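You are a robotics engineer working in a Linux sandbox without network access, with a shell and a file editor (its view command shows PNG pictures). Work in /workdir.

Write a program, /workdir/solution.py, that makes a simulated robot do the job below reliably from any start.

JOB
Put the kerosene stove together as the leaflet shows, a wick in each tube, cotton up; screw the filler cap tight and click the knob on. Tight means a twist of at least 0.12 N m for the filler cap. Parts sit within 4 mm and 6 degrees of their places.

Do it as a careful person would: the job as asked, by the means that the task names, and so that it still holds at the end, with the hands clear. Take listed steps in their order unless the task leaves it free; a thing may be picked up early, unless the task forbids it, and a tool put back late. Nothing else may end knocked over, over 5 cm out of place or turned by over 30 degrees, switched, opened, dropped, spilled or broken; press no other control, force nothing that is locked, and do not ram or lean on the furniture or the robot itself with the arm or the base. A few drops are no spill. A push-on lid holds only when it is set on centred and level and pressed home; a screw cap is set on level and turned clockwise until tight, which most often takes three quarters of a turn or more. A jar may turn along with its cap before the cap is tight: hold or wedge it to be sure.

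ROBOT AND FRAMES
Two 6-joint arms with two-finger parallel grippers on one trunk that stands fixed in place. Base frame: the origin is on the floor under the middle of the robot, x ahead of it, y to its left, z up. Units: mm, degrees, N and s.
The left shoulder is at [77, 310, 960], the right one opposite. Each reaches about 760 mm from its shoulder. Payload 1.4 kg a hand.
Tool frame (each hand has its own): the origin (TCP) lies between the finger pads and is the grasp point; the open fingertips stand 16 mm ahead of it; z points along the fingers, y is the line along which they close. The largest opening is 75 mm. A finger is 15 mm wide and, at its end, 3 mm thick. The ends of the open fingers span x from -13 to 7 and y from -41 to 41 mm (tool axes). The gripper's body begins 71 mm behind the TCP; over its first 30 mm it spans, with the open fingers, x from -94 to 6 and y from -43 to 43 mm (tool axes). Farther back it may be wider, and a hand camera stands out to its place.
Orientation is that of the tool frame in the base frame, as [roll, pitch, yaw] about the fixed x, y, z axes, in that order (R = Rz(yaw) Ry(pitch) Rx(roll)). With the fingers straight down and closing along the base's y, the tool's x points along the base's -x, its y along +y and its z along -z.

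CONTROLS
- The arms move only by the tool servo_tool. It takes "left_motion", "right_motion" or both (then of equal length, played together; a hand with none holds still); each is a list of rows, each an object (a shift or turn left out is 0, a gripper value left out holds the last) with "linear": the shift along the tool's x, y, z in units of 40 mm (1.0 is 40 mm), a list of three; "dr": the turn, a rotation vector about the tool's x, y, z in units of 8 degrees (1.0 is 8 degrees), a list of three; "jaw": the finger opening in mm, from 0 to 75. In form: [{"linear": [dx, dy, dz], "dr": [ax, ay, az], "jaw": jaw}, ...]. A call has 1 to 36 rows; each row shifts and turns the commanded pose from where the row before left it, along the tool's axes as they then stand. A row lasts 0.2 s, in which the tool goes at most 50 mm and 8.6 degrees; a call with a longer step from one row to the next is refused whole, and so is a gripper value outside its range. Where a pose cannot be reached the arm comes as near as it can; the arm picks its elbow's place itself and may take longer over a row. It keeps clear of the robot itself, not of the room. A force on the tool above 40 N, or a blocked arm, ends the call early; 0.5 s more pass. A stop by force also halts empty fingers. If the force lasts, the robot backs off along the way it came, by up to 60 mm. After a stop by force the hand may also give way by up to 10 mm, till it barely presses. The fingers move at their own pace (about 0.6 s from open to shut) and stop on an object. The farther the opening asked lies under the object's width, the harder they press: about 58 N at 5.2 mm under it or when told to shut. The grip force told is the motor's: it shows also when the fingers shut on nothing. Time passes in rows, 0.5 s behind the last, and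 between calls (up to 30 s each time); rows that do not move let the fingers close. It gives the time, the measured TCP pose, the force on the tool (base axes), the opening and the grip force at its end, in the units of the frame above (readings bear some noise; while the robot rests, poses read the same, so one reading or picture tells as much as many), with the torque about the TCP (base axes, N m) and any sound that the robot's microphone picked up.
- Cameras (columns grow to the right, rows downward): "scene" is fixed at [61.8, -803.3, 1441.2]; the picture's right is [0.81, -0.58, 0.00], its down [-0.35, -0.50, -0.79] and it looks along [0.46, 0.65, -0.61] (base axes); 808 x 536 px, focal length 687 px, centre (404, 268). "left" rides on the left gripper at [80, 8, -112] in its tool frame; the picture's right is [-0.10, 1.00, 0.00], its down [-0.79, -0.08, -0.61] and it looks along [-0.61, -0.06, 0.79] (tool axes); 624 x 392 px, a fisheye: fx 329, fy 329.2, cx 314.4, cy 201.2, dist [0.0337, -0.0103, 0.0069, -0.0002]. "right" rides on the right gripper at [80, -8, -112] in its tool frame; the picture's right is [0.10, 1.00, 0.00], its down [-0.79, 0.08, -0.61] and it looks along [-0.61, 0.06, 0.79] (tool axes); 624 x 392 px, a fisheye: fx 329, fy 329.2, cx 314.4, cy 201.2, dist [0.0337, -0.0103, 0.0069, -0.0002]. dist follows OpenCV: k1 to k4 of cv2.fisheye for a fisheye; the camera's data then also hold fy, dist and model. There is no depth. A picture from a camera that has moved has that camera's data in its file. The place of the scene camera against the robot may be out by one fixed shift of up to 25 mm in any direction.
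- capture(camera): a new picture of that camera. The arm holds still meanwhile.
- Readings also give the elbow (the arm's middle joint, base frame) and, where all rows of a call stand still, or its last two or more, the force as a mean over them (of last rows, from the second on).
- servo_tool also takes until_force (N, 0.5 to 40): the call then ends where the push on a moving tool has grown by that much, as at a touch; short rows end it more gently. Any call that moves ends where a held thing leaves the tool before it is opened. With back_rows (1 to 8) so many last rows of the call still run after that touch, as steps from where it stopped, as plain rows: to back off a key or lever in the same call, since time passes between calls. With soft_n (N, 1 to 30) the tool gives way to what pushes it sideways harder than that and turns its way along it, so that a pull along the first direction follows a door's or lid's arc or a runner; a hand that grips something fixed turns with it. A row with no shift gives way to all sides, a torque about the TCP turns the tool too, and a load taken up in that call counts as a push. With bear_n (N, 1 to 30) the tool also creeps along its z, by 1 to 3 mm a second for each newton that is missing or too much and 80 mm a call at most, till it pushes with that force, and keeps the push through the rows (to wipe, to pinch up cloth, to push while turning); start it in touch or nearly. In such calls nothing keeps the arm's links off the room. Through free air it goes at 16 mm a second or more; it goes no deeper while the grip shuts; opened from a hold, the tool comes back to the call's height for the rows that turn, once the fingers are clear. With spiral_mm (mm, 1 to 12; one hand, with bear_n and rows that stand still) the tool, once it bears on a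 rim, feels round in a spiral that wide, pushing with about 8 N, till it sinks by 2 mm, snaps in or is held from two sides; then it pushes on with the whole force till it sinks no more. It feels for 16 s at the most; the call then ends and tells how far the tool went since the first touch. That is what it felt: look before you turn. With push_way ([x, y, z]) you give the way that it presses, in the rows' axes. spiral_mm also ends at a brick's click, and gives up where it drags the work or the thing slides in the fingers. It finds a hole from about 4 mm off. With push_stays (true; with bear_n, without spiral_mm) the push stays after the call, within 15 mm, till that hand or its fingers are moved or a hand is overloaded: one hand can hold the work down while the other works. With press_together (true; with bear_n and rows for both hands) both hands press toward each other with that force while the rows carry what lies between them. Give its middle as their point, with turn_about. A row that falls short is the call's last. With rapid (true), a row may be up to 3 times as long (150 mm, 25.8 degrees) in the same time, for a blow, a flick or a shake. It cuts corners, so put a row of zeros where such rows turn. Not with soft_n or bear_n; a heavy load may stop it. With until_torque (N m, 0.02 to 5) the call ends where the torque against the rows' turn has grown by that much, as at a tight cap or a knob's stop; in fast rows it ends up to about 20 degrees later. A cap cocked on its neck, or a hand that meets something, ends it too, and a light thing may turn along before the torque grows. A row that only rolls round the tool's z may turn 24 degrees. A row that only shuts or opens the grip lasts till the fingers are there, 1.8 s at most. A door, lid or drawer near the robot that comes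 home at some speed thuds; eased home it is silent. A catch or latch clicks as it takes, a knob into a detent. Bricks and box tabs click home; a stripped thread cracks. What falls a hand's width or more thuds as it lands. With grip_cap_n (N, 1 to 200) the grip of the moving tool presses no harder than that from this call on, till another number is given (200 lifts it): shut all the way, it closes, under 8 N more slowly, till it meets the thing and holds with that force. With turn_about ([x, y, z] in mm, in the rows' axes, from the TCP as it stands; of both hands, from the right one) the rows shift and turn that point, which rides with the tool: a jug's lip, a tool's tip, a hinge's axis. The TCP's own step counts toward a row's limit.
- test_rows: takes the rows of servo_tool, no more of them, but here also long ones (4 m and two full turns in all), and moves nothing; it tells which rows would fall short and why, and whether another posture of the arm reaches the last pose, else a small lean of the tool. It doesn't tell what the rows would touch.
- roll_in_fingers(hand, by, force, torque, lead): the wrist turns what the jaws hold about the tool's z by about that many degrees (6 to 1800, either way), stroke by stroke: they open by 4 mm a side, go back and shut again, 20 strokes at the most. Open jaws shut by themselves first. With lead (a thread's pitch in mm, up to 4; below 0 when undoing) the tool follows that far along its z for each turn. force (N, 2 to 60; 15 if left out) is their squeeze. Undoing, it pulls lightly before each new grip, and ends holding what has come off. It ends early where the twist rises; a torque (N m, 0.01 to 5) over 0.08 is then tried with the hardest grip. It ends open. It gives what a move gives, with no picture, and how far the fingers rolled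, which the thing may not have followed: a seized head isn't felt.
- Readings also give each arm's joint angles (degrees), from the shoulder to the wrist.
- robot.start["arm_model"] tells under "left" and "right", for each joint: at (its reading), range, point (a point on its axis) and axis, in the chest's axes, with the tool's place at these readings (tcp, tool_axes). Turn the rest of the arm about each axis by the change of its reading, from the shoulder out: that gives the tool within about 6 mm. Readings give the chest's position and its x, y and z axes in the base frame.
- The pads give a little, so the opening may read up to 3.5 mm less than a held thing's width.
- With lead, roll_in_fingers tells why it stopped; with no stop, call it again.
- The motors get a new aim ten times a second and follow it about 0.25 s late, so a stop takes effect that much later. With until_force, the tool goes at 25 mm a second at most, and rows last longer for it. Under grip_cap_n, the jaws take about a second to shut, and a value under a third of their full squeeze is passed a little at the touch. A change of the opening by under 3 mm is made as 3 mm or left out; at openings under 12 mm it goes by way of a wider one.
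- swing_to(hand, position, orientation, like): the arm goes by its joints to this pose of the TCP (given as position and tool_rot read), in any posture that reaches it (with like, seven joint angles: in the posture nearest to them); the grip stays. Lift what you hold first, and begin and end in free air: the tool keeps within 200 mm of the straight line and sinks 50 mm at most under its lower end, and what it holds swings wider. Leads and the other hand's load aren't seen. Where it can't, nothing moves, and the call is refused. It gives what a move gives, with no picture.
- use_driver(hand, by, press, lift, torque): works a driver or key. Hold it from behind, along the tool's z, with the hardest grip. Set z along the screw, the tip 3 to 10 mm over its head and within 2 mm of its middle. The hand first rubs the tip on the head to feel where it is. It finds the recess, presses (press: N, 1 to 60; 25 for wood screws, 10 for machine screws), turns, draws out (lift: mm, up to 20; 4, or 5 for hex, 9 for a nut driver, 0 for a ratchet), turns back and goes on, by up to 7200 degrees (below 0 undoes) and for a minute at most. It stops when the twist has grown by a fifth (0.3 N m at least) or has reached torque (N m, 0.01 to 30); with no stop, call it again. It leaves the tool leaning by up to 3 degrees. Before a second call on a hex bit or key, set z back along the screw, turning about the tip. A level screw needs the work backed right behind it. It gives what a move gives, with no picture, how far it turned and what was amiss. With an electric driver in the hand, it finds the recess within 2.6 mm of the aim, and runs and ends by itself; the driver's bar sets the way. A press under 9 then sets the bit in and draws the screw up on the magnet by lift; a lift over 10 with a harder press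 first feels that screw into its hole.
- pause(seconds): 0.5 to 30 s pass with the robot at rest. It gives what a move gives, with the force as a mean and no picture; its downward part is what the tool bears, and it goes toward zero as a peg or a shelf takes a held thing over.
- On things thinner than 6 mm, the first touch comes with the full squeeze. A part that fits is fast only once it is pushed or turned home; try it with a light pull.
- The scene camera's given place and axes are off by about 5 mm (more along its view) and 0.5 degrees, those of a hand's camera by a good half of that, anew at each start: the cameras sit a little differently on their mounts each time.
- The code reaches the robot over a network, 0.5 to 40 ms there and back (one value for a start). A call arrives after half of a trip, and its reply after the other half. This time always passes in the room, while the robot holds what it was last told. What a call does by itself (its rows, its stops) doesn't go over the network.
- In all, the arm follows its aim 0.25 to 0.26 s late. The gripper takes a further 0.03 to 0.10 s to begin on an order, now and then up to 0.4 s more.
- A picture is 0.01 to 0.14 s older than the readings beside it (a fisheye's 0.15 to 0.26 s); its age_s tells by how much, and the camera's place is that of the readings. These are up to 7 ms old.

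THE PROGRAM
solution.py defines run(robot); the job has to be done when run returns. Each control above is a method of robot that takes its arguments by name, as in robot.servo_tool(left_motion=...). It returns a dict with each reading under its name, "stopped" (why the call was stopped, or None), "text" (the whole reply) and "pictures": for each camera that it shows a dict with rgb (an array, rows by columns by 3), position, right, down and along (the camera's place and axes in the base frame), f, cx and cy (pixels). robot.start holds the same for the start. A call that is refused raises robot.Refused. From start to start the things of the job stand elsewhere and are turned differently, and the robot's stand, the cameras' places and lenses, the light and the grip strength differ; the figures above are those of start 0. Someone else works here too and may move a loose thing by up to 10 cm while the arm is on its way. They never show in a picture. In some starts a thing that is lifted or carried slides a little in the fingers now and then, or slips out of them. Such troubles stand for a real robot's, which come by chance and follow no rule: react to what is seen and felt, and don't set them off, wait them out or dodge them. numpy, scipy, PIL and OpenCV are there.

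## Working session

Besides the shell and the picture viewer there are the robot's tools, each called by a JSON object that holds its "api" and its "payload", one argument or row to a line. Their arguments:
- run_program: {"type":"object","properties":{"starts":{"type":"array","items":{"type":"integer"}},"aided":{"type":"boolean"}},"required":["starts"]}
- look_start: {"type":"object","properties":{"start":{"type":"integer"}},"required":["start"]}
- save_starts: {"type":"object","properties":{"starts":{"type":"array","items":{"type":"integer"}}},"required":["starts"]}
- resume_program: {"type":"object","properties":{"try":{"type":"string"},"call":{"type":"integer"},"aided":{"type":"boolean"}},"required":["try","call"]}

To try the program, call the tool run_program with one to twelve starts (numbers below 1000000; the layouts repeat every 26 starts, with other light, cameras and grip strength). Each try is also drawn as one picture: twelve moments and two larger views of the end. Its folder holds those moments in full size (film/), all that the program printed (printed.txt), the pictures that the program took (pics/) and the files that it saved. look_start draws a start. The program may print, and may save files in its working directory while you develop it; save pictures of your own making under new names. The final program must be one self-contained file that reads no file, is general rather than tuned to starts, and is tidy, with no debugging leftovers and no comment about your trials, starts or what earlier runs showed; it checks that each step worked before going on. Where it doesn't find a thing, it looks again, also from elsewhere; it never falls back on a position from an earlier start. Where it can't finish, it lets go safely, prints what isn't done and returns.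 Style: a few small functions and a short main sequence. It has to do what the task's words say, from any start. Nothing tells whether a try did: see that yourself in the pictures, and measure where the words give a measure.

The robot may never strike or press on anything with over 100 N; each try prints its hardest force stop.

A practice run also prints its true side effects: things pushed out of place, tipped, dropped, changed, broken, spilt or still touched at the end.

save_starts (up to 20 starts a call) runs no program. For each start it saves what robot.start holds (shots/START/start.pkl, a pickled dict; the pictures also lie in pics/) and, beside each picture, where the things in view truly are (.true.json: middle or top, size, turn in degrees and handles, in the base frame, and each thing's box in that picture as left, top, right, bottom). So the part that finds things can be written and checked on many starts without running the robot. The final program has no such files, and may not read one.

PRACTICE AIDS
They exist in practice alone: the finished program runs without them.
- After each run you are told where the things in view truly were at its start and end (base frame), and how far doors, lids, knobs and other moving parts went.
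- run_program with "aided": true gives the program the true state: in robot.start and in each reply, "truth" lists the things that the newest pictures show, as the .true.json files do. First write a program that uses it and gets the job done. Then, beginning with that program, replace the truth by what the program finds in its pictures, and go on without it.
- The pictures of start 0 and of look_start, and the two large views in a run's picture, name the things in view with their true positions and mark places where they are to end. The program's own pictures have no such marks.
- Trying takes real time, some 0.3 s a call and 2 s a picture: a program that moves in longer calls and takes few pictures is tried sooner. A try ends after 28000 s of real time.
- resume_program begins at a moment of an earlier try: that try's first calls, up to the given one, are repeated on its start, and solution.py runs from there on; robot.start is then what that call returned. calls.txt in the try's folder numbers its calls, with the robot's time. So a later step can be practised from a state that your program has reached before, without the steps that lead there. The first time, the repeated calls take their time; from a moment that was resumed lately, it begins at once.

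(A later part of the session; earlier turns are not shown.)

```bash
cd /workdir && cat src/e_parts.py src/f_find.py src/g_plan.py
```

```text
# ---------------------------------------------------------------- parts

UPRIGHT = frame()
ROUND = spin(Z, np.arange(0, 360, 10))
HOVER = 40
PLAY = 18, 10  # the fingers open this much wider than a part to take it, and to leave it


def lying(shape):
    return frame((-shape.middle[2], 0, shape.rings[:, 2].max()), 90 * Y)


def flipped(shape):
    return frame(2 * shape.middle[2] * Z, 180 * X)


class Part(Thing):
    """A loose part: where it belongs, how it may lie about and how it is handled.

    Pads are the points (x, y, z, yaw) that it may be held at, best first. Stages are the heights over
    its seat at which it is lined up; from the height of drop it is let go. Spins leave it as it is."""

    def __init__(self, world, name, shape, seat, pads, width, weight, stages, rests=(UPRIGHT,), spins=ROUND,
                 base=None, drop=0, force=200):
        super().__init__(world, shape)
        self.name, self.seat, self.base, self.rests, self.spins = name, frame(seat), base or world.stove, rests, spins
        self.width, self.weight, self.stages, self.drop, self.force = width, weight, stages, drop, force
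        pads, leans = np.array(pads, float)[:, None], np.arange(-180, 180, 10)
        grips = spin(Z, pads[..., 3]) @ pointing(pads[..., :3], 0, leans)
        self.grips = (grips @ frame(np.outer((-PAD, -PAD - 3), Z))[:, None, None]).reshape(-1, 4, 4)
        self.dislike, self.last = grid((0, .5), .3 * np.arange(len(pads)), 0 * leans).sum(1), None

    def lose(self):
        self.last = self.middle()
        self.put(None)

    def fits(self, opening):
        return max(self.width / 2, self.width - 3) < opening < self.width + 4


def stove_parts(world):
    """The parts in the leaflet's order."""
    cap = Part(world, 'filler cap', CAP, (*NECK, 90), [(0, 0, 12, 0)], 29, .3, (12,), (UPRIGHT, flipped(CAP)))
    knob = Part(world, 'knob', KNOB, (*PIN, 68), [(0, 0, 17, 0), (0, 0, 21, 0)], 21.5, .1, (17,),
                (lying(KNOB), UPRIGHT, flipped(KNOB)))
    wicks = [Part(world, f'wick {k + 1}', WICK, (*TUBES[tube], PAN_FLOOR), [(0, 0, 42, 0)], 9, 0, (32,),
                  (lying(WICK), UPRIGHT), drop=10, force=25) for k, tube in enumerate((0, 7, 1, 6, 2, 5, 3, 4))]
    inner = Part(world, 'inner sleeve', INNER, PAN_FLOOR * Z, [(0, 0, 76, 0), (0, 0, 68, 0)], 58, 1, (56, 32),
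                 (UPRIGHT, lying(INNER)), np.r_[ROUND, ROUND @ flipped(INNER)])
    spreader = Part(world, 'flame spreader', SPREADER, 80 * Z, [(0, 0, 26, 0)], 12.6, .3, (13,), base=inner)
    outer = Part(world, 'outer sleeve', OUTER, PAN_FLOOR * Z, [(0, 51.5, 86, 0)], 2.7, 1.5, (114, 56, 32))
    shield = Part(world, 'heat shield', SHIELD, PAN_FLOOR * Z, [(0, 68.5, 102, 0)], 3.5, 2.5, (136, 40, 12))
    support = Part(world, 'pan support', SUPPORT, POST_SHOULDER * Z,
                   [(r, 0, 16, yaw) for r in (-50, 50) for yaw in (30, 90)], 3.5, 3.3, (17,), spins=ROUND[::12])
    return cap, knob, wicks, inner, spreader, outer, shield, support


# ---------------------------------------------------------------- finding things

CELL = 2
BALL = unit(np.random.default_rng(0).normal(size=(1000, 4)))[:, :3]
FIELD = np.arange(-300, 260, CELL), np.arange(-720, 620, CELL)


def off_board(spots):
    """How far spots lie outside the board's edge, and the way out."""
    faces = BOARD.blocks[1][0]
    faces = faces[abs(faces[:, 2]) < .5]
    gaps = spots[..., :2] @ faces[:, :2].T + faces[:, 3]
    return gaps.max(-1), faces[gaps.argmax(-1), :3]


def sightings(picture, shape, rests):
    """Where a shape may be, best first: (score, spot, rest), from round edges and patches of its paint."""
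    world, found = picture.camera.world, []
    view = {thing: inv(picture.camera.place()) @ thing.place() for thing in world.found((world.board, world.table))}
    coarse = grid(*[np.arange(1.5, n, 4) for n in picture.rgb.shape[:2]])[:, ::-1]
    free = np.isinf(cast(view, picture.rays(coarse))[0]).reshape(picture.rgb.shape[0] // 4, -1)
    free = cv2.resize(cv2.erode(np.float32(free), None), picture.rgb.shape[1::-1])
    own = np.max([likeness(picture.looks, paint) for paint in np.unique(shape.bands[:, 6]).astype(int)], 0)
    own = np.clip((own - np.max([likeness(picture.looks, paint) for paint in BACKGROUND], 0)) / 4, -.2, 1)
    layers = np.float32(np.dstack([picture.rgb, free, own]))
    radius, top = max(map(tuple, shape.rings[:, 2:]))
    u = np.arange(-(1.5 * radius // CELL), 1.5 * radius // CELL + 1) * CELL
    offset = np.add.outer(u, 1j * u)
    ring, disc = np.exp(-.5 * ((abs(offset) - radius) / CELL) ** 2), abs(offset) < radius
    ring, disc = ring / ring.sum() * np.exp(2j * np.angle(offset)), 1.4 * disc / disc.sum() - .9 / disc.size
    for rest, floor in product(rests, (0, TABLE_TOP)):
        cells = grid(*FIELD, [floor + (top if tilt_of(rest) < 45 else rest[2, 3] / (1 + (tilt_of(rest) > 135)))])
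        cells = cells.reshape(len(FIELD[0]), -1, 3)
        pixels = picture.project(apply(inv(picture.camera.place()), cells))
        flat = cv2.remap(layers, np.float32(pixels), None, cv2.INTER_LINEAR)
        seen = flat[..., 3] * picture.holds(pixels)
        along_x, along_y = np.gradient(flat[..., :3], axis=(0, 1))
        slope = along_x + 1j * along_y
        edge = seen * (slope ** 2).sum(2) / ((abs(slope) ** 2).sum(2) + 60)
        score = sum(cv2.filter2D(np.float32(image), -1, np.float32(kernel)) for image, kernel in
                    ((edge.real, ring.real), (edge.imag, ring.imag), (seen * flat[..., 4], disc)))
        outside = off_board(cells)[0]
        score *= (outside > 0) if floor else (outside < radius)
        peaks = (score == cv2.dilate(score, np.ones((15, 15)))) & (score > .2)
        found += [(value, spot * (1, 1, 0), rest) for value, spot in zip(score[peaks], cells[peaks])]
    return sorted(found, key=lambda lead: -lead[0])


def resting(shape, spot, rest):
    """Poses at a spot: on the board, on the table, or tipped over the board's edge."""
    outside, way = off_board(spot)
    reach = shape.rings[:, 2].max()
    poses = [raised(frame(spot) @ rest, z) for z, fits in ((0, outside < 6), (TABLE_TOP, outside > reach - 8)) if fits]
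    if -12 < outside < reach + 8 and tilt_of(rest) < 45:
        sine = -TABLE_TOP / max(reach + max(outside, 0) - 2, 22)
        foot = spot + (TABLE_TOP + reach * sine) * Z - way * sine * shape.middle[2]
        poses.append(frame(foot, np.cross(Z, way) * np.arcsin(sine) / RAD) @ rest)
    return poses


def patch(picture, thing, change=None):
    """The share of the thing that is in sight, and how well the picture has its paint there."""
    view = thing.world.view(picture.camera, change)
    pose = view.pop(thing)
    rays = unit(apply(pose, thing.shape.middle + thing.shape.radius * BALL))
    (depth, paint), (other, behind) = cast({thing: pose}, rays), cast(view, rays)
    pixels = picture.project(rays)
    shows, looks = (depth < other) & picture.holds(pixels), sample(picture.looks, pixels)
    gain = np.clip((likeness(looks, paint) - likeness(looks, behind)) / 4, -1, 1)
    return shows.sum() / (np.isfinite(depth).sum() + 1), gain[shows].sum() / (shows.sum() + 5)


def score(picture, part):
    """How well the part shows in the picture near its pose, and the pose at which it does."""
    contour = part.world.match(picture, [part])
    share, paint = patch(picture, part, contour.change)
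    return (contour.quality + .3 * paint) * min(1, share / .6), part.place(contour.change)


def unsure(part, pose, shift):
    """Spreads of a part that rests at about this pose."""
    tipped = 5 < tilt_of(pose) < 45
    return shift, shift, .5 + 2 * tipped, 5 * tipped, 5 * tipped, 10


def identify(picture, part, least):
    """Puts the part where the picture shows it best, or nowhere. Gives the score."""
    part.put(None)
    leads, fits = sightings(picture, part.shape, part.rests), [(least, None)]
    for rest in part.rests:
        yaws = range(0, 360, 30) if abs(tilt_of(rest) - 90) < 45 else range(0, 360 // len(part.spins), 20)
        spots = [spot for _, spot, own in leads if own is rest]
        spots = [spot for k, spot in enumerate(spots) if all(norm(spot - other) > 8 for other in spots[:k])]
        for spot, yaw in product(spots[:2 + (len(yaws) == 1)], yaws):
            for pose in resting(part.shape, spot, spin(Z, yaw) @ rest):
                part.put(pose, unsure(part, pose, 3 + min(part.shape.radius, 40) / 4))
                value, fit = score(picture, part)
                fits.append((value - .04 * (5 < tilt_of(pose) < 45), fit))
    value, pose = max(fits, key=lambda fit: fit[0])
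    part.put(pose, 0 if pose is None else unsure(part, pose, 2))
    return value


def view(world, points, distance):
    """A picture of some points from well above the board, by the arm that is better placed for it."""
    views = [(*vantage(arm, points, distance, 30, floor=165, skip=arm.other().body), arm) for arm in world.arms]
    cost, pose, arm = min(views, key=lambda option: option[0])
    if np.isinf(cost):
        raise Trouble('no place to look from')
    arm.other().park()
    arm.jaw = OPEN
    arm.travel(pose)
    return arm.glance()


def survey(world, parts, spots):
    """Looks round each spot for the parts, then makes sure of each from nearer."""
    leads = {part: [] for part in parts}
    for spot in spots:
        picture = view(world, spot + grid((-120, -40, 40, 120), (-100, 0, 100), (10,)), 380)
        for part in parts:
            leads[part].append((identify(picture, part, .45), part.pose))
        for part in parts:
            part.put(None)
    for part in parts:
        for _, pose in sorted(leads[part], key=lambda lead: -lead[0])[:2]:
            if pose is not None and part.pose is None:
                points = apply(pose, part.shape.skin(part.shape.radius / 3)) + 4 * Z
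                identify(view(world, points, 280), part, .65)
                if part.pose is not None and norm(part.middle() - points.mean(0)) > 60:
                    part.put(None)


def find(world, parts, near=None):
    """Finds the parts: first near a spot, if one is given, then all over the board and beside it."""
    rounds = [[(-80, y, 0) for y in (260, 20, -200, -420)], [(-40, y, 0) for y in (-520, -310, -100, 140, 380)]]
    for spots in ([] if near is None else [[near * (1, 1, 0)]]) + 2 * rounds:
        survey(world, parts, spots)
        parts = [part for part in parts if part.pose is None]
        if not parts:
            return
    raise Trouble('not found: ' + ', '.join(part.name for part in parts))


def find_stove(world):
    """Calibrates the cameras on the fingers, and learns from the stove where the robot stands."""
    for arm in sorted(world.arms, key=lambda arm: -abs(arm.reading[1, 3])):
        arm.travel(arm.pose_at(PEERING))
        world.see(arm.look(), arm.fingers)
    for arm, shift in product(world.arms * 2, [(0, 0, 0)]):
        picture, stand, fits = arm.look(), world.stand.pose, [(.5, None)]
        spots = [spot for _, spot, _ in sightings(picture, STOVE, [UPRIGHT])[:3]]
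        world.stove.put(UPRIGHT, (1, 1, 0, 0, 0, .5))
        for spot in spots * 3:
            world.stand.put(frame(-spot) @ stand, (15, 15, 5, .2, .2, 2))
            contour = world.match(picture, [world.stove, world.board])
            fits.append((contour.quality, world.stand.place(contour.change)))
        pose = max(fits, key=lambda fit: fit[0])[1]
        world.stand.put(stand if pose is None else pose, (8, 8, 3, .2, .2, 1))
        if pose is not None:
            return [arm.glance() for arm in (arm, arm.other())]
        world.stove.put(None)
    raise Trouble('not found: stove')


# ---------------------------------------------------------------- choosing postures

def strain(arm, tools, rise, jaw, skip=(), easy=(), least=2):
    """How awkward it is to come straight down onto each of these tool poses; infinite if it can't be done."""
    joints = arm.joints_for(np.array([raised(tools, h) for h in np.linspace(0, rise, 4 if rise else 1)]))
    slack = arm.slack(joints).min(0)
    gap = np.where(slack > 3, FAR, 0)
    for stage in joints:
        ok = gap > least
        gap[ok] = np.minimum(gap[ok], arm.clearance(stage[ok], jaw, None, skip, easy))
    posture = (((joints[0] - (0, 20, 0, 45, 0, 0)) / 110) ** 2).sum(-1)
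    return np.where(gap > least, 12 / np.maximum(slack, 1) + 12 / np.maximum(gap, 1) + posture, np.inf)


def vantage(arm, points, distance, slant, rise=0, floor=0, skip=()):
    """The cost and the tool pose of a clear view of the points, from about so far and so far off the vertical."""
    world, mount, rng = arm.world, arm.camera.pose, arm.world.rng
    yaw, lean, below, far = rng.uniform((-130, -15, 12, .9), (130, 60, 30, 1.2), (500, 4)).T
    sight = mount[:3, 3] + (far * distance)[:, None] * np.c_[-np.sin(below * RAD), 0 * below, np.cos(below * RAD)]
    tools = pointing(points.mean(0), yaw, lean) @ frame(-sight)
    cost = strain(arm, tools, rise, OPEN, skip, least=30) + ((lean + below - slant) / 20) ** 2 + 3 * far
    cost[tools[:, 2, 3] < floor] = np.inf
    own, best = world.view(arm.camera), np.argsort(cost)[:30]
    for k in best[np.isfinite(cost[best])]:
        eye = inv(tools[k] @ mount)
        view = {thing: pose if thing in arm.body else eye @ arm.camera.place() @ pose
                for thing, pose in own.items() if thing not in skip}
        seen = apply(eye, points)
        framed = abs(seen[:, :2]) < seen[:, 2:] * (1.1, .62)
        cost[k] += 8 * np.mean(~framed.all(1) | (cast(view, unit(seen))[0] < norm(seen, axis=1) - 3))
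    k = best[cost[best].argmin()]
    return cost[k], tools[k]


def grip_costs(arm, part, pose, seated=False):
    """The cost of each of a part's grips under each of its spins, were it at this pose."""
    world, tools = arm.world, pose @ part.spins[:, None] @ part.grips
    lean, roll = np.arctan2(-tools[..., 2, 0], -tools[..., 2, 2]) / RAD, tools[..., 2, 1] / RAD
    cost, ok = np.full(lean.shape, np.inf), (abs(lean - 15) < 66) & (abs(roll) < 25)
    part.put(pose)
    cost[ok] = strain(arm, raised(tools[ok], part.drop * seated), part.stages[0] + 15 if seated else HOVER,
                      min(OPEN, part.width + PLAY[seated]), arm.other().body, (part, world.board, world.table))
    return cost + ((lean - 15) / 25) ** 2 + (roll / 10) ** 2 + part.dislike


def way_station(world, part):
    """A pose, chosen by chance, in which the part could rest on a free patch of the board."""
    poses = (frame(world.rng.uniform((-190, -380, 0), (-20, 60, 0), (20, 3)), world.rng.uniform(0, 360) * Z)
             @ part.rests[world.rng.integers(len(part.rests))])
    poses = poses[off_board(poses[:, :3, 3])[0] < -part.shape.radius]
    skip = [part, world.board, world.table, *world.arms[0].body, *world.arms[1].body]
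    return poses[world.clearance(apply(poses[:, None], bunches(part.shape.skin(8))), 0, skip).argmax()]


def plan(world, part):
    """The next move of a part toward its seat: the arm, the grip, and the part's poses at both ends.

    Where no grip serves at both ends, the way leads over other resting poses on the board."""
    poses, options = [part.place(), part.base.place() @ part.seat], []
    for round_ in range(12):
        options += [[grip_costs(arm, part, pose, k == 1) for arm in world.arms]
                    for k, pose in enumerate(poses) if k >= len(options)]
        costs = np.min(options, 2)
        moves = (costs[:, None] + costs).reshape(len(poses), len(poses), -1)
        total, before = dijkstra(moves.min(2) + 6, indices=1, return_predecessors=True)
        if total[0] < 24 + 6 * round_:
            to = before[0]
            k, g = np.unravel_index(moves[0, to].argmin(), costs.shape[1:])
            start, goal = (poses[end] @ part.spins[options[end][k][:, g].argmin()] for end in (0, to))
            return world.arms[k], part.grips[g], start, goal, to == 1
        poses += [way_station(world, part) for _ in range(4)]
    part.put(poses[0])
    raise Trouble(f'no grip for the {part.name}')


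def plan_strokes(world, part):
    """The arm, grip, starting pose and angle for the longest easy clockwise strokes round a part."""
    pose = part.place()
    costs = np.array([grip_costs(arm, part, pose) for arm in world.arms])
    arcs = np.maximum.accumulate([np.roll(costs, steps, 1) for steps in range(13)])[2:]
    arcs += 40 / np.arange(2, 13)[:, None, None, None]
    steps, k, first, g = np.unravel_index(arcs.argmin(), arcs.shape)
    part.put(pose @ part.spins[first], (1, 1, 2, 1, 1, 0))
    if np.isinf(arcs.min()):
        raise Trouble(f'no room to turn the {part.name}')
    return world.arms[k], part.grips[g], 10 * (steps + 2)
```

```bash
cd /workdir && cat src/h_move.py src/i_main.py; cat fake.py t22.py
```

```text
# ---------------------------------------------------------------- moving parts

SLIP = 3, .3, 3, 1, 6, 1  # spreads of a slide in the fingers


def approach(arm, part, grip):
    """Brings the open fingers round the part, making sure on the way that it is still there."""
    world, was = arm.world, part.middle()
    arm.other().park()
    arm.jaw = min(OPEN, part.width + PLAY[0])
    arm.travel(raised(part.place() @ grip, HOVER))
    for height in (12, 0, 0):
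        picture = arm.glance()
        quality = world.see(picture, [part], unsure(part, part.place(), 8))
        if quality + .3 * patch(picture, part)[1] < .45 or norm(part.middle() - was) > 12:
            part.lose()
            raise Trouble(f'the {part.name} is not where it was')
        goal = raised(part.place() @ grip, height)
        if norm((arm.place() - goal)[:3, 3]) > 1.5:
            arm.slide(goal)
            arm.settle(goal, 1.2)


def pick(arm, part, grip):
    approach(arm, part, grip)
    miss = untwist(inv(arm.place()) @ part.place() @ grip)
    arm.grip(0, part.force)
    if not part.fits(arm.width):
        part.lose()
        raise Trouble(f'the grip on the {part.name} failed')
    arm.load, arm.source, part.floor = part, arm.place(), apply(part.place(), part.shape.skin(4))[:, 2].min()
    part.put(twist(miss * (1, 0, 1, 0, 1, 0)) @ inv(grip), (.7, .3, .7, .7, 1.5, .7), arm)
    arm.slide(raised(arm.place(), HOVER))
    examine([arm], part)


def examine(eyes, part):
    """Looks how the part sits in the hand."""
    arm = part.carrier
    part.loosen(np.divide(SLIP, 10))
    for eye in eyes:
        picture = eye.glance()
        if part.base is not arm.world.stove:
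            arm.world.see(picture, [part.base])
        arm.world.see(picture, [part], SLIP)


def onlookers(arm, part, goal):
    """Brings the other hand's camera to where it sees the part go in. Gives the arms that can look."""
    reach = part.shape.rings[:, 2].max()
    rings = np.array([part.place(), raised(goal, part.stages[-1])])[:, None] @ ROUND[::3]
    points = apply(rings, np.array([(reach + 2, 0, 0), (reach + 2, 0, 12)])).reshape(-1, 3)
    cost, pose = vantage(arm.other(), points, 280 + reach / 2, 60, part.stages[0] + 15)
    if np.isfinite(cost):
        arm.other().jaw = OPEN
        arm.other().travel(pose)
    return [arm, arm.other()][:1 + np.isfinite(cost)]


def insert(arm, part, goal):
    """Lines the part up over its seat, stage by stage, and lowers it; where it catches, tries again."""
    world, goal = arm.world, inv(part.base.place()) @ goal

    def tool(height, aside=(0, 0, 0)):
        return frame(aside) @ raised(part.base.place() @ goal, height) @ inv(part.pose)

    def miss(height):
        return (part.place() - raised(part.base.place() @ goal, height))[:3, 3]
    arm.travel(tool(part.stages[0] + 15))
    eyes = onlookers(arm, part, part.base.place() @ goal) if part.weight else [arm]
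    examine(eyes, part)
    for attempt in range(5):
        for height in part.stages[-1 if attempt else 0:]:
            arm.slide(tool(height))
            for _ in range(4):
                arm.settle(tool(height), .6)
                examine(eyes, part)
                if norm(miss(height)[:2]) < (.9 if height == part.stages[-1] else 2):
                    break
        aside = np.r_[world.rng.normal(0, 1.2, 2), 0] * (attempt > 1)
        arm.slide(tool(part.drop - 3, aside), 4)
        examine(eyes, part)
        if miss(part.drop)[2] < 3:
            return eyes
    arm.slide(tool(part.stages[0] + 15))
    raise Trouble(f'the {part.name} does not go in')


def let_go(arm, pose, spreads=0, carrier=None):
    """Opens the hand and lifts it off its load, which is then taken to rest at this pose."""
    part = arm.load
    arm.grip(min(OPEN, part.width + PLAY[1]))
    arm.load = None
    part.put(pose, spreads, carrier)
    arm.slide(raised(arm.place(), HOVER))


def set_down(arm, part, goal):
    """Rests the part on the board, to be taken again in another grip."""
    arm.travel(raised(goal, HOVER) @ inv(part.pose))
    for height in (6, -1):
        examine([arm], part)
        arm.slide(raised(goal, height) @ inv(part.pose), 5)
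        arm.settle(raised(goal, height) @ inv(part.pose), 2)
    let_go(arm, goal, unsure(part, goal, 2))


def seated(eyes, part):
    """Whether the pictures show the part in its place."""
    quality = max([part.world.see(eye.glance(), [part], (3, 3, 8, 3, 3, 0)) for eye in eyes])
    off = inv(part.seat) @ part.pose
    return quality > .35 and norm(apply(off, part.shape.middle)[0] - part.shape.middle) < 4 and tilt_of(off) < 6


def move(world, part):
    """Moves a part one step toward its seat."""
    arm, grip, pose, goal, final = plan(world, part)
    part.put(pose, unsure(part, pose, 2))
    pick(arm, part, grip)
    if not final:
        return set_down(arm, part, goal)
    eyes = insert(arm, part, goal)
    let_go(arm, part.seat, 1, part.base)
    if not seated(eyes, part):
        part.put(part.place(), 2)
        raise Trouble(f'the {part.name} is not in its place')


def recover(arm):
    """Puts back what the hand still holds, opens it and lifts it clear."""
    part = arm.load
    if part and part.fits(arm.width):
        arm.travel(raised(arm.source, HOVER))
        depth = apply(arm.source @ part.pose, part.shape.skin(4))[:, 2].min() - part.floor
        arm.slide(raised(arm.source, -depth), 5)
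    if part:
        part.lose()
    arm.load = None
    arm.grip(min(OPEN, arm.width + PLAY[1]))
    arm.park()


# ---------------------------------------------------------------- the job

def tighten(world, cap):
    """Runs the cap down in a grip that slips before the stove turns, then pulls it tight in a hard one."""
    arm, grip, angle = plan_strokes(world, cap)
    approach(arm, cap, grip)
    yaw, snug = untwist(inv(world.stove.place()) @ cap.place())[5], False

    def tool(turned):
        return world.stove.place() @ frame((*NECK, height), np.multiply.outer(yaw - turned, Z)) @ grip
    for _ in range(1800 // angle):
        height = np.clip(cap.place()[2, 3] - .5, NECK_SHOULDER, cap.seat[2, 3])
        force, step, stroke, limit = (200, 4, min(angle, 32), .35) if snug else (22, 40, angle, .15)
        arm.settle(tool(0), 1)
        arm.grip(0, force)
        for turned in np.array_split(np.linspace(0, stroke, stroke // min(step, 6) + 1)[1:], -(-stroke // step)):
            arm.glide(arm.joints_for(tool(turned)), push=2)
            resists = arm.reply[arm.side + '_wrist_torque'][2] > limit
            if resists:
                break
        arm.grip(cap.width + PLAY[1])
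        cap.loosen((.3, .3, 1, .3, .3, 0))
        world.see(arm.glance(), [cap])
        if snug and resists:
            break
        snug = resists
        arm.glide(arm.joints_for(tool(np.linspace(turned[-1], 0, stroke // 7 + 2))))
    arm.slide(raised(arm.place(), HOVER))
    cap.put(inv(world.stove.place()) @ cap.place(), 1, world.stove)
    if not (snug and resists and cap.pose[2, 3] < NECK_SHOULDER + 3):
        raise Trouble('the filler cap is not tight')


def press(world, knob):
    """Pushes the knob down with the shut fingertips, harder and harder, until it snaps on."""
    leans = np.arange(10, 41, 5)
    tips = ROUND[:, None] @ pointing(knob.shape.rings[-1, 3] * Z, 0, leans) @ frame((-6, 0, -16))
    costs = np.array([strain(arm, knob.place() @ tips.reshape(-1, 4, 4), HOVER, 40, [*arm.other().body, knob])
                      for arm in world.arms]).reshape(2, -1, len(leans)) + ((leans - 10) / 10) ** 2
    k, *best = np.unravel_index(costs.argmin(), costs.shape)
    arm, tip = world.arms[k], knob.seat @ tips[tuple(best)]
    arm.other().park()
    arm.jaw = 40
    arm.travel(raised(world.stove.place() @ tip, HOVER))
    arm.glance()
    arm.slide(raised(world.stove.place() @ tip, 10))
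    arm.glance()
    arm.grip(0)
    arm.settle(raised(world.stove.place() @ tip, 10))
    arm.slide(world.stove.place() @ tip, 3)
    force = 0
    while not world.clicked and force < 40:
        force += 4
        arm.glide(arm.joints_for(world.stove.place() @ [tip] * 1), push=force)
    arm.glide(np.array([arm.joints] * 4), push=np.linspace(force, 0, 5)[1:])
    arm.slide(raised(arm.place(), HOVER))
    arm.grip(40)
    if not (seated([arm], knob) and world.clicked):
        raise Trouble('the knob has not clicked on')


def install(world, part, finish=None):
    """Brings a part to its seat and finishes it there; after trouble, starts over from where it is."""
    for _ in range(6):
        try:
            for _ in range(4):
                if part.pose is None:
                    find(world, [part], part.last)
                if part.carrier is not part.base:
                    move(world, part)
            if part.carrier is part.base:
                return finish and finish(world, part)
        except Trouble as trouble:
            print(f'{trouble}; trying again')
            for arm in world.arms:
                recover(arm)
    raise Trouble(f'gave up on the {part.name}')


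def run(robot):
    world = World()
    world.stand.put(frame((-450, 0, -752)))
    arms = [Arm(robot, world, side) for side in ('left', 'right')]
    cap, knob, wicks, inner, spreader, outer, shield, support = stove_parts(world)
    to_do = [cap, knob, *wicks, inner, spreader, outer, shield, support]
    try:
        find_stove(world)
        for wick, cup in zip(wicks, CUPS):
            wick.put(frame((*cup, 0)), .3)
        find(world, [shield, support, cap, knob, outer, inner, spreader])
        while to_do:
            install(world, to_do[0], {cap: tighten, knob: press}.get(to_do[0]))
            to_do.pop(0)
    except (Trouble, robot.Refused) as trouble:
        print(f'{trouble}. Not done: ' + ', '.join(part.name for part in to_do))
    for arm in arms:
        recover(arm)
"""ideal offline robot without vision: checks planning on all layouts.  python3 fake.py 0 1 2 ..."""
import sys, pickle, json, time, os
import core
from core import *
np.set_printoptions(precision=1, suppress=True, linewidth=200)
class Fake:
    Refused = RuntimeError
    def __init__(s, n):
        s.start = pickle.load(open(f'shots/{n}/start.pkl', 'rb')); s.r = {k: v for k, v in s.start.items() if k != 'pictures'}; s.n = 0; s.want = 0
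        s.pose = {h: frame(s.r[h + '_position'], Rotation.from_euler('xyz', s.r[h + '_tool_rot'], degrees=True).as_rotvec(degrees=True)) for h in ('left', 'right')}
        s.truth = {}
        for c in ('scene', 'left', 'right'):
            for t in json.load(open(f'shots/{n}/pics/000_{c}.true.json'))['things']: s.truth[t['name'] + (str(t['centre'][1]) if 'wick' in t['name'] else '')] = t
    def servo_tool(s, **k):
        s.n += 1
        for h in ('left', 'right'):
            for row in k.get(h + '_motion', ()):
                s.pose[h] = s.pose[h] @ frame(np.multiply(row['linear'], 40), np.multiply(row['dr'], 8)); s.r[h + '_gripper_width'] = max(row['jaw'], s.want)
            s.r[h + '_position'] = s.pose[h][:3, 3]; s.r[h + '_tool_rot'] = Rotation.from_matrix(s.pose[h][:3, :3]).as_euler('xyz', degrees=True)
        return dict(s.r, stopped=None, text='')
core.Arm.glance = core.Arm.look = lambda a: None; core.World.see = lambda *a, **k: 1.; core.patch = lambda *a: (1, 1)
core.Arm.bend = lambda a, j, *r, **k: 0 * j; core.FRICTION = 0
def lean_of(T): return f'({np.arctan2(-T[0,1],T[1,1])/RAD:.0f},{np.arctan2(-T[2,0],-T[2,2])/RAD:.0f})'
_plan = core.plan; _on = core.onlookers
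def plan_(world, part):
    t = time.time(); r = _plan(world, part); world.arms[0].robot.want = part.width
    if VERB or not part.name.startswith('wick'): print(f' {part.name.split()[0]}:{r[0].side[0]}{lean_of(r[2] @ r[1])}{lean_of(r[3] @ r[1])}' + ('' if r[4] else '*') + (f'[{time.time() - t:.0f}s]' if time.time() - t > 3 else ''), end='')
    return r
def on_(*a):
    r = _on(*a)
    if len(r) < 2: print('!blind', end='')
    return r
core.plan = plan_; core.onlookers = on_; VERB = os.environ.get('V')
def setup(n):
    robot = Fake(n); T = robot.truth; wk = [t['centre'] for k, t in T.items() if 'wick' in k]
    sx = wk[0][0] + 160; sy = [y for y in range(-180, 21, 50) if all(abs((c[1] - y - 69) % 38) < 1 and 0 <= c[1] - y - 69 < 270 for c in wk)][0]; S = np.array([sx, sy, 752.])
    world = World(); world.stand.put(frame(-S)); world.stove.put(frame())
    for s in ('left', 'right'): Arm(robot, world, s)
    cap, knob, wicks, *rest = stove_parts(world)
    for wick, cup in zip(wicks, CUPS): wick.put(frame((*cup, 0)))
    for part in (cap, knob, *rest):
        key = {'sleeve': part.name.split()[0]}.get(part.name.split()[-1], part.name.split()[-1]); t = [t for k, t in T.items() if key in k][0]
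        if 5 < t['tilt'] < 45: part.put([p for p in resting(part.shape, (np.array(t['centre']) - S) * (1, 1, 0), frame()) if tilt_of(p) > 3][0])
        else: part.put(frame(np.array(t['centre']) - S, (t['yaw'] + 90 * (key == 'support')) * Z) @ spin(Y, t['tilt']) @ frame(-part.shape.middle))
    for arm in sorted(world.arms, key=lambda arm: -abs(arm.reading[1, 3])): arm.travel(arm.pose_at(PEERING))
    return robot, world, [cap, knob, *wicks, *rest]
if __name__ == '__main__':
    only = os.environ.get('P')
    for n in sys.argv[1:]:
        t0 = time.time(); print(n, end=':'); robot, world, parts = setup(n)
        for part in parts:
            if only and not any(o in part.name for o in only.split(',')): part.put(part.seat, 0, part.base); continue
            try:
                for _ in range(4):
                    if part.carrier is not part.base: core.move(world, part)
                if part is parts[0]: a, g, ang = plan_strokes(world, part); print(f' turn:{a.side[0]}{lean_of(part.place() @ g)}{ang}', end=''); robot.r.update(left_wrist_torque=[0, 0, 1], right_wrist_torque=[0, 0, 1]); part.put(frame((*NECK, 84))); core.tighten(world, part)
                if part is parts[1]: world.clicked = True; robot.want = 0; core.press(world, part)
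            except Trouble as e:
                print(f' ##{part.name}: {e}', end=''); part.put(part.seat, 0, part.base)
                for a in world.arms: a.load = None
        print(f' | {time.time() - t0:.0f}s {robot.n} calls', flush=True)
from fake import *
def nm(t): return getattr(t, 'name', None) or [k for k, v in vars(core).items() if v is t.shape or (isinstance(v, dict) and any(x is t.shape for x in v.values()))][0]
def who(arm, q, jaw, load):
    w = arm.world; all_ = w.found()
    g = {nm(t): arm.clearance(q[None], jaw, load, [o for o in all_ if o is not t])[0] for t in all_}
    return {k: round(float(v), 1) for k, v in g.items() if v < 20}
_route = core.Arm.route
def route(a, goal, *r):
    try: return _route(a, goal, *r)
    except Trouble:
        load = a.load and bunches(apply(a.load.pose, a.load.shape.skin(8)))
        print('\n  ROUTE', a.side, 'load', a.load and a.load.name, 'jaw', a.jaw, a.joints, who(a, a.joints, a.jaw, load), '->', goal, who(a, goal, a.jaw, load)); raise
core.Arm.route = route
if __name__ == '__main__': exec(open('fake.py').read().split("if __name__ == '__main__':")[1].replace('\n    ', '\n'))
```

```bash
cd /workdir && cat src/c_see.py; cat xlog.py xrun.py dev.py mk.sh lg.sh
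```

```text
# ---------------------------------------------------------------- pictures

class Picture:
    """A picture from a hand's fisheye camera."""

    def __init__(self, data, camera):
        self.camera = camera
        self.rgb = data['rgb'].astype(np.float32)
        red, green, blue = np.log(self.rgb + 8).transpose(2, 0, 1)
        self.hue = np.dstack([green - red, (red + green) / 2 - blue, (red + green + blue) / 3])
        strokes = np.uint8([np.eye(11), np.eye(11)[::-1], np.eye(11)[[5] * 11], np.eye(11)[[5] * 11].T])
        around = np.min([cv2.morphologyEx(green, cv2.MORPH_CLOSE, stroke) for stroke in strokes], 0)
        self.looks = np.dstack([self.hue, cv2.GaussianBlur(np.float32(around - green > .25), (0, 0), 5)])
        self.focal, self.centre = np.array([data['f'], data['fy']]), np.array([data['cx'], data['cy']])
        self.lens = np.r_[data['dist'][::-1], 1]

    def project(self, points):
        r = norm(points[..., :2], axis=-1, keepdims=True) + 1e-9
        angle = np.arctan2(r, points[..., 2:])
        return self.centre + self.focal * points[..., :2] / r * angle * np.polyval(self.lens, angle ** 2)

    def rays(self, pixels):
        xy = (pixels - self.centre) / self.focal
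        angle = bent = norm(xy, axis=-1, keepdims=True) + 1e-9
        for _ in range(5):
            angle = bent / np.polyval(self.lens, angle ** 2)
        return np.concatenate([xy / bent * np.sin(angle), np.cos(angle)], -1)

    def holds(self, pixels):
        half = np.array(self.rgb.shape[1::-1]) / 2
        return (abs(pixels - half) < half - 4).all(-1)


def sample(image, pixels):
    flat = np.float32(pixels).reshape(-1, 2)
    rows = np.resize(flat, (len(flat) // 1024 + 1, 1024, 2))
    values = cv2.remap(image, rows, None, cv2.INTER_LINEAR, borderMode=cv2.BORDER_REPLICATE)
    return values.reshape(-1, image.shape[2])[:len(flat)].reshape(*pixels.shape[:-1], image.shape[2])


def likeness(looks, paint):
    """The log-likelihood that a paint shows this hue and this density of dark dots."""
    misses = 4 * np.log1p(((looks[..., :3] - HUE[paint]) / HUE_SPREAD[paint]) ** 2 / 7) + np.log(HUE_SPREAD[paint])
    return (paint == PAINT['dotted']) * np.minimum(200 * looks[..., 3] - 4, 5) - misses.sum(-1)


def cast(view, rays):
    """Depth and paint along rays, for a view {thing: its pose in the camera's frame}."""
    depth, paint = np.full(len(rays), np.inf), np.zeros(len(rays), int)
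    for thing, pose in view.items():
        middle = apply(pose, thing.shape.middle)[0]
        k = np.flatnonzero(middle @ middle - np.maximum(rays @ middle, 0) ** 2 < thing.shape.radius ** 2)
        if len(k):
            d, p = thing.shape.cast(inv(pose)[:3, 3], rays[k] @ pose[:3, :3])
            paint[k], depth[k] = np.where(d < depth[k], p, paint[k]), np.minimum(d, depth[k])
    return depth, paint


class Contour:
    """The visible paint borders of some things, and how they shift when these things move."""

    def __init__(self, picture, view, things, spacing):
        pieces = []
        for k, thing in enumerate(things):
            pose, eye = view[thing], inv(view[thing])[:3, 3]
            own, tangent = thing.shape.outline(eye, .7 * spacing * max(norm(eye), 120) / picture.focal[0])
            moves = np.concatenate([np.broadcast_to(np.eye(3), (len(own), 3, 3)),
                                    np.cross(np.eye(3), own[:, None]) * RAD], 1)
            pieces.append((np.full(len(own), k), apply(pose, own), tangent @ pose[:3, :3].T, moves @ pose[:3, :3].T))
        owner, points, tangent, moves = map(np.concatenate, zip(*pieces))
        pixels, depth = picture.project(points), norm(points, axis=1)
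        along = picture.project(points + .1 * tangent) - pixels
        normal = unit(along)[:, ::-1] * (1, -1)
        run = np.cumsum(np.minimum(norm(np.diff(pixels, axis=0, prepend=0), axis=1) / spacing, 1)) // 1
        k = np.flatnonzero((points[:, 2] > 10) & picture.holds(pixels) & (np.diff(run, prepend=0) > 0))
        k = k[cast(view, unit(points[k]))[0] > depth[k] - 1]
        beside = np.concatenate([pixels[k] + step * normal[k] for step in (.4, 1.8, -.4, -1.8)])
        a, far_a, b, far_b = cast(view, picture.rays(beside))[1].reshape(4, -1)
        k, a, b = k[a != b], far_a[a != b], far_b[a != b]
        self.picture, self.owner, self.pixels, self.normal = picture, owner[k], pixels[k], normal[k]
        self.shift = (picture.project(points[k, None] + .01 * moves[k]) - pixels[k, None]) / .01
        weight = (HUE[a] - HUE[b]) / (HUE_SPREAD[a] ** 2 + HUE_SPREAD[b] ** 2)
        contrast = (weight * (HUE[a] - HUE[b])).sum(1)
        self.weight, self.clear = weight / (contrast[:, None] + 1e-9), contrast > 1.5

    def search(self, shift, x, rng):
        """Cross-entropy search for the unknowns x, of unit prior, that lay the contour on the picture."""
        k = rng.permutation(np.flatnonzero(self.clear))[:400]
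        if len(k) < 8:
            return x
        gain, ways = np.linalg.svd(shift[k].transpose(0, 2, 1).reshape(-1, len(x)), full_matrices=False)[1:]
        ways = ways[:max(1, min(6, (gain > np.sqrt(len(k))).sum()))]
        shift, mean, cov = ways @ shift[k], np.zeros(len(ways)), 1.5 * np.eye(len(ways))
        for blur in (3, 2.6, 2.2, 1.8, 1.4):
            hue = cv2.GaussianBlur(self.picture.hue, (0, 0), blur)
            tries = np.r_[[mean], rng.multivariate_normal(mean, cov, 400)]
            pixels, step = self.pixels[k] + np.einsum('nj,kji->nki', tries, shift), 1.3 * blur * self.normal[k]
            match = ((sample(hue, pixels + step) - sample(hue, pixels - step)) * self.weight[k]).sum(2)
            best = tries[np.argsort(.002 * (tries ** 2).sum(1) - np.clip(match, -.3, .7).mean(1))[:25]]
            mean, cov = best[:8].mean(0), np.cov(best.T) + .15 * cov
        return x + mean @ ways

    def edges(self, reach):
        """Offsets along each normal, and how much an edge at each looks like the expected one."""
        steps = np.arange(-reach - 3, reach + 3.1, .5)
        pixels = self.pixels[:, None] + steps[:, None] * self.normal[:, None]
        along = self.normal[:, None, ::-1] * (1, -1)
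        rgb, hue = (sum(sample(image, pixels + k * along) for k in (-1, 0, 1)) / 3
                    for image in (self.picture.rgb, self.picture.hue))
        slope = norm(rgb[:, 8:-2] + rgb[:, 7:-3] + rgb[:, 6:-4] - rgb[:, 4:-6] - rgb[:, 3:-7] - rgb[:, 2:-8], axis=2)
        low, mid, high = slope[:, :-2], slope[:, 1:-1], slope[:, 2:]
        match = ((hue[:, 11:-1] - hue[:, 1:-11]) * self.weight[:, None]).sum(2)
        match = np.where(self.clear[:, None], np.clip(2 * match - .2, 0, 1), .6)
        offsets = steps[6:-6] + np.clip(.25 * (high - low) / np.maximum(2 * mid - low - high, 1e-6), -1, 1)
        return offsets, ((mid >= low) & (mid > high)) * match * mid ** 2 / (mid ** 2 + 45 ** 2)

    def refine(self, shift, x, reach):
        """Draws the contour onto nearby edges; gives the unknowns x and their covariance."""
        offsets, strength = self.edges(reach)
        gain, step = (shift * self.normal[:, None]).sum(2), 0 * x
        for width in np.linspace(reach / 2, reach / 6 + .35, 5):
            pull = strength * np.exp(-.5 * ((offsets - (gain @ step)[:, None]) / width) ** 2)
            self.aim, self.found = (pull * offsets).sum(1) / (pull.sum(1) + 1e-9), pull.sum(1) / (pull.sum(1) + .15)
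            weight = self.found / (2.25 + width ** 2)
            cov = inv(gain.T @ (gain * weight[:, None]) + np.eye(len(x)))
            step = cov @ (gain.T @ (weight * self.aim) - x)
        return x + step, cov



# ================= development logging
import pickle, time, builtins, functools, traceback
np.set_printoptions(precision=1, suppress=True, linewidth=200)
_out = open('log.txt', 'w'); _t0 = time.time()
def log(*a): builtins.print(*a, file=_out, flush=True)
def print(*a): builtins.print(*a); log('PRINT', *a)
class G_: robot = None; world = None; pic = None; cs = []; n = 0; S = None; LOG = []
def notes(r): return [l for l in r['text'].split('\n') if not l.startswith(('left_', 'right_', 'chest', 'clock')) and 'joints allow' not in l]
class Spy:
    def __init__(s, robot): s.r = robot; s.start = robot.start; s.truth = robot.start.get('truth'); s.n = 0; s.last = None; s.Refused = robot.Refused; G_.robot = s
    def capture(s, camera):
        c = s.r.capture(camera=camera); s.n += 1; s.truth = c.get('truth'); s.last = dict(c['pictures'][camera]); return c
    def __getattr__(s, k):
        def f(**kw):
            s.n += 1; r = getattr(s.r, k)(**kw)
            if r.get('stopped') or notes(r): log('   NOTE call', s.n, r['stopped'], notes(r), *([r['left_joint angles'], r['right_joint angles']] if r['stopped'] else []))
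            return r
        return f
def nm(t): return getattr(t, 'name', None) or {id(STOVE): 'stove', id(BOARD): 'board'}.get(id(t.shape), 'finger')
def flush_pic():
    if G_.cs: cv2.imwrite(f'o{G_.n:03d}.jpg', overlay(G_.cs[0], 2, None, G_.cs[1:]), [1, 80])
    G_.cs = []
_look = Arm.look
def look_(a):
    flush_pic(); p = _look(a); G_.n += 1; G_.world = a.world; G_.fresh = a; return p
Arm.look = look_
def terr(part):
    if not G_.robot.truth or not hasattr(part, 'name') or G_.S is None: return ''
    key = part.name.split()[-1] if not part.name.startswith('wick') else 'wick'
    key = {'sleeve': part.name.split()[0]}.get(key, key)
    m = part.middle(); m = apply(inv(part.world.stove.place()), m)[0] if norm(m[:2]) < 135 else m
    c = [(np.array(t['centre']) - G_.S - m, t['tilt']) for t in G_.robot.truth if key in t['name']]
    if not c: return ''
    e, t = min(c, key=lambda c: norm(c[0])); return f'true{e} t{t}/{tilt_of(part.place()):.0f}'
_see = World.see; _match = World.match
def match_(w, *a, **k):
    c = _match(w, *a, **k); G_.ms.append(c); return c
G_.ms = []; World.match = match_
def see_(w, p, things, *a, **k):
    G_.ms = []; b = things[0].place(); pb = things[0].pose; arm = p.camera.carrier; ab = arm.place(); q = _see(w, p, things, *a, **k)
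    c = [m for m in G_.ms if m.quality == q][0]; G_.cs.append(c)
    if things[0] is w.stove:
        d = G_.robot.last; d.update(h=arm.side, jaw=arm.width, truth=G_.robot.truth, tool=arm.place(), cam=arm.camera.place(), n=G_.n, things={nm(t): t.place() for t in w.found() if hasattr(t, 'name') or t is w.stove}); d['rgb'] = cv2.imencode('.png', d['rgb'])[1] if d['rgb'].ndim == 3 and KEEP else None; G_.LOG.append(d)
        if q < .5 or c is not G_.ms[0]: log(f'    p{G_.n} c{G_.robot.n} {arm.side} stove', *[f'{m.quality:.2f}' for m in G_.ms], untwist(inv(ab) @ arm.place()), untwist(w.stove.place()))
    else: log(f'    p{G_.n} c{G_.robot.n} {arm.side[0]} {nm(things[0])}', *[f'{m.quality:.2f}' for m in G_.ms], 'd', untwist(inv(pb) @ things[0].pose), 'at', things[0].middle(), terr(things[0]))
    return q
World.see = see_; KEEP = True
def traced(name, show=lambda r, *a: ''):
    f = globals()[name]
    def g(*a, **k):
        t = time.time(); log(f'> {name} c{G_.robot.n}', *[nm(x) for x in a if isinstance(x, Thing)], *[x.side for x in a if isinstance(x, Arm)])
        r = f(*a, **k); s = show(r, *a)
        if not isinstance(s, str) or s: log(f'< {name} {time.time() - t:.1f}s', s)
        return r
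    globals()[name] = g
def lean_of(T): return f'(yaw {np.arctan2(-T[0,1],T[1,1])/RAD:.0f} lean {np.arctan2(-T[2,0],-T[2,2])/RAD:.0f})'
traced('plan', lambda r, *a: f'{r[0].side} pick{lean_of(r[2] @ r[1])} place{lean_of(r[3] @ r[1])} pad {(r[1] @ frame(PAD * Z))[:3, 3]} final {r[4]} {r[3][:3, 3]}')
traced('pick', lambda r, arm, *a: f'width {arm.width} force {arm.reply[arm.side + "_finger_force"]}')
traced('insert', lambda r, arm, part, g: f'eyes {len(r)} at {untwist(inv(g) @ part.place())}')
traced('seated', lambda r, e, part: f'{r} {untwist(inv(part.seat) @ part.pose)}')
traced('set_down'); traced('find', lambda *a: 'ok'); traced('find_stove', lambda r, w: -w.stand.pose[:3, 3])
_identify = identify
def identify(picture, part, least):
    v = _identify(picture, part, least)
    if part.pose is not None:
        G_.cs.append(_match(part.world, picture, [part]))
        log(f'    p{G_.n} identify {part.name} {v:.2f}', part.middle(), terr(part))
    return v
def state(a, tag=''):
    r = a.reply
    log(f'  [{tag}] c{a.robot.n} p', a.place()[:3, 3], 'lead', a.solve(a.order) - a.joints, 'F', r[a.side + '_force'], 'T', r[a.side + '_wrist_torque'], 'w', a.width, r[a.side + '_finger_force'])
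def origin(robot):
    wk = [t['centre'] for t in robot.start.get('truth') or () if t['name'] == 'stove wick']
    if wk: G_.S = np.array([wk[0][0] + 160, min(x[1] for x in wk) - 69, 752.]); log('S', G_.S, len(wk))
def guarded(body):
    def run(robot):
        origin(robot)
        try: body(Spy(robot))
        except Exception: log(traceback.format_exc()); raise
        finally: flush_pic(); pickle.dump(G_.LOG, open('log.pkl', 'wb')); log(f'END {time.time() - _t0:.0f}s cpu {time.process_time():.0f}s calls {G_.robot.n} pics {G_.n}')
    return run
def adopt(parts):
    for t in G_.robot.truth or ():
        for part in parts:
            key = {'sleeve': part.name.split()[0]}.get(part.name.split()[-1], part.name.split()[-1])
            if key in t['name'] and part.pose is None:
                part.put(frame(np.array(t['centre']) - G_.S, (t['yaw'] + 90 * (key == 'support')) * Z) @ spin(Y, t['tilt']) @ frame(-part.shape.middle), (1, 1, 0, 0, 0, 0))
traced('tighten', lambda r, w, c: f'{c.pose[:3, 3]} {untwist(w.stove.place())}'); traced('press', lambda *a: 'ok'); traced('recover')
_glide = Arm.glide
def glide_(a, joints, push=0, **k):
    _glide(a, joints, push, **k)
    if np.any(push): _out.write(f' [{a.reply[a.side + "_wrist_torque"][2]}]' if np.all(np.equal(push, 2)) else f' F{a.reply[a.side + "_force"][2]}z{a.place()[2, 3]:.0f}')
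Arm.glide = glide_
run = guarded(run)
def overlay(c, s=2, box=None, more=()):
    im = cv2.resize(np.uint8(255*(c.picture.rgb[..., ::-1]/255.)**.8), None, fx=s, fy=s, interpolation=cv2.INTER_CUBIC)
    for k in (c, *more):
        g = getattr(k, 'found', np.ones(len(k.pixels)))
        for uv, f, cl in zip(k.pixels, g, k.clear):
            cv2.circle(im, tuple(np.int32(((uv+.5)*s-.5)*16)), 13, ((255, 0, 0) if f > .5 else (0, 0, 255)) if cl else (0, 200, 0), -1, cv2.LINE_AA, 4)
    im = im[::-1, ::-1]
    if box: im = im[box[1]*s:box[3]*s, box[0]*s:box[2]*s]
    return np.ascontiguousarray(im)
def sd(world, thing): return np.sqrt(np.maximum(np.diag(world.cov)[thing.slot], 0))
#!/bin/sh
# ./mk.sh            -> final solution.py ;  ./mk.sh extra.py ... -> core + extras
cd /workdir; cat src/[a-z]_*.py > core.py; cat core.py "$@" > solution.py; python3 -c "import ast;ast.parse(open('solution.py').read())"
#!/bin/sh
d=${1:-$(ls -d runs/* | tail -1)}; sed -E 's/np.float64//g; s/array//g; s/  */ /g; s/\[ /[/g; s/ \]/]/g; s/-0\. /0 /g; s/\.([] ])/\1/g' $d/log.txt | cut -c1-250
```

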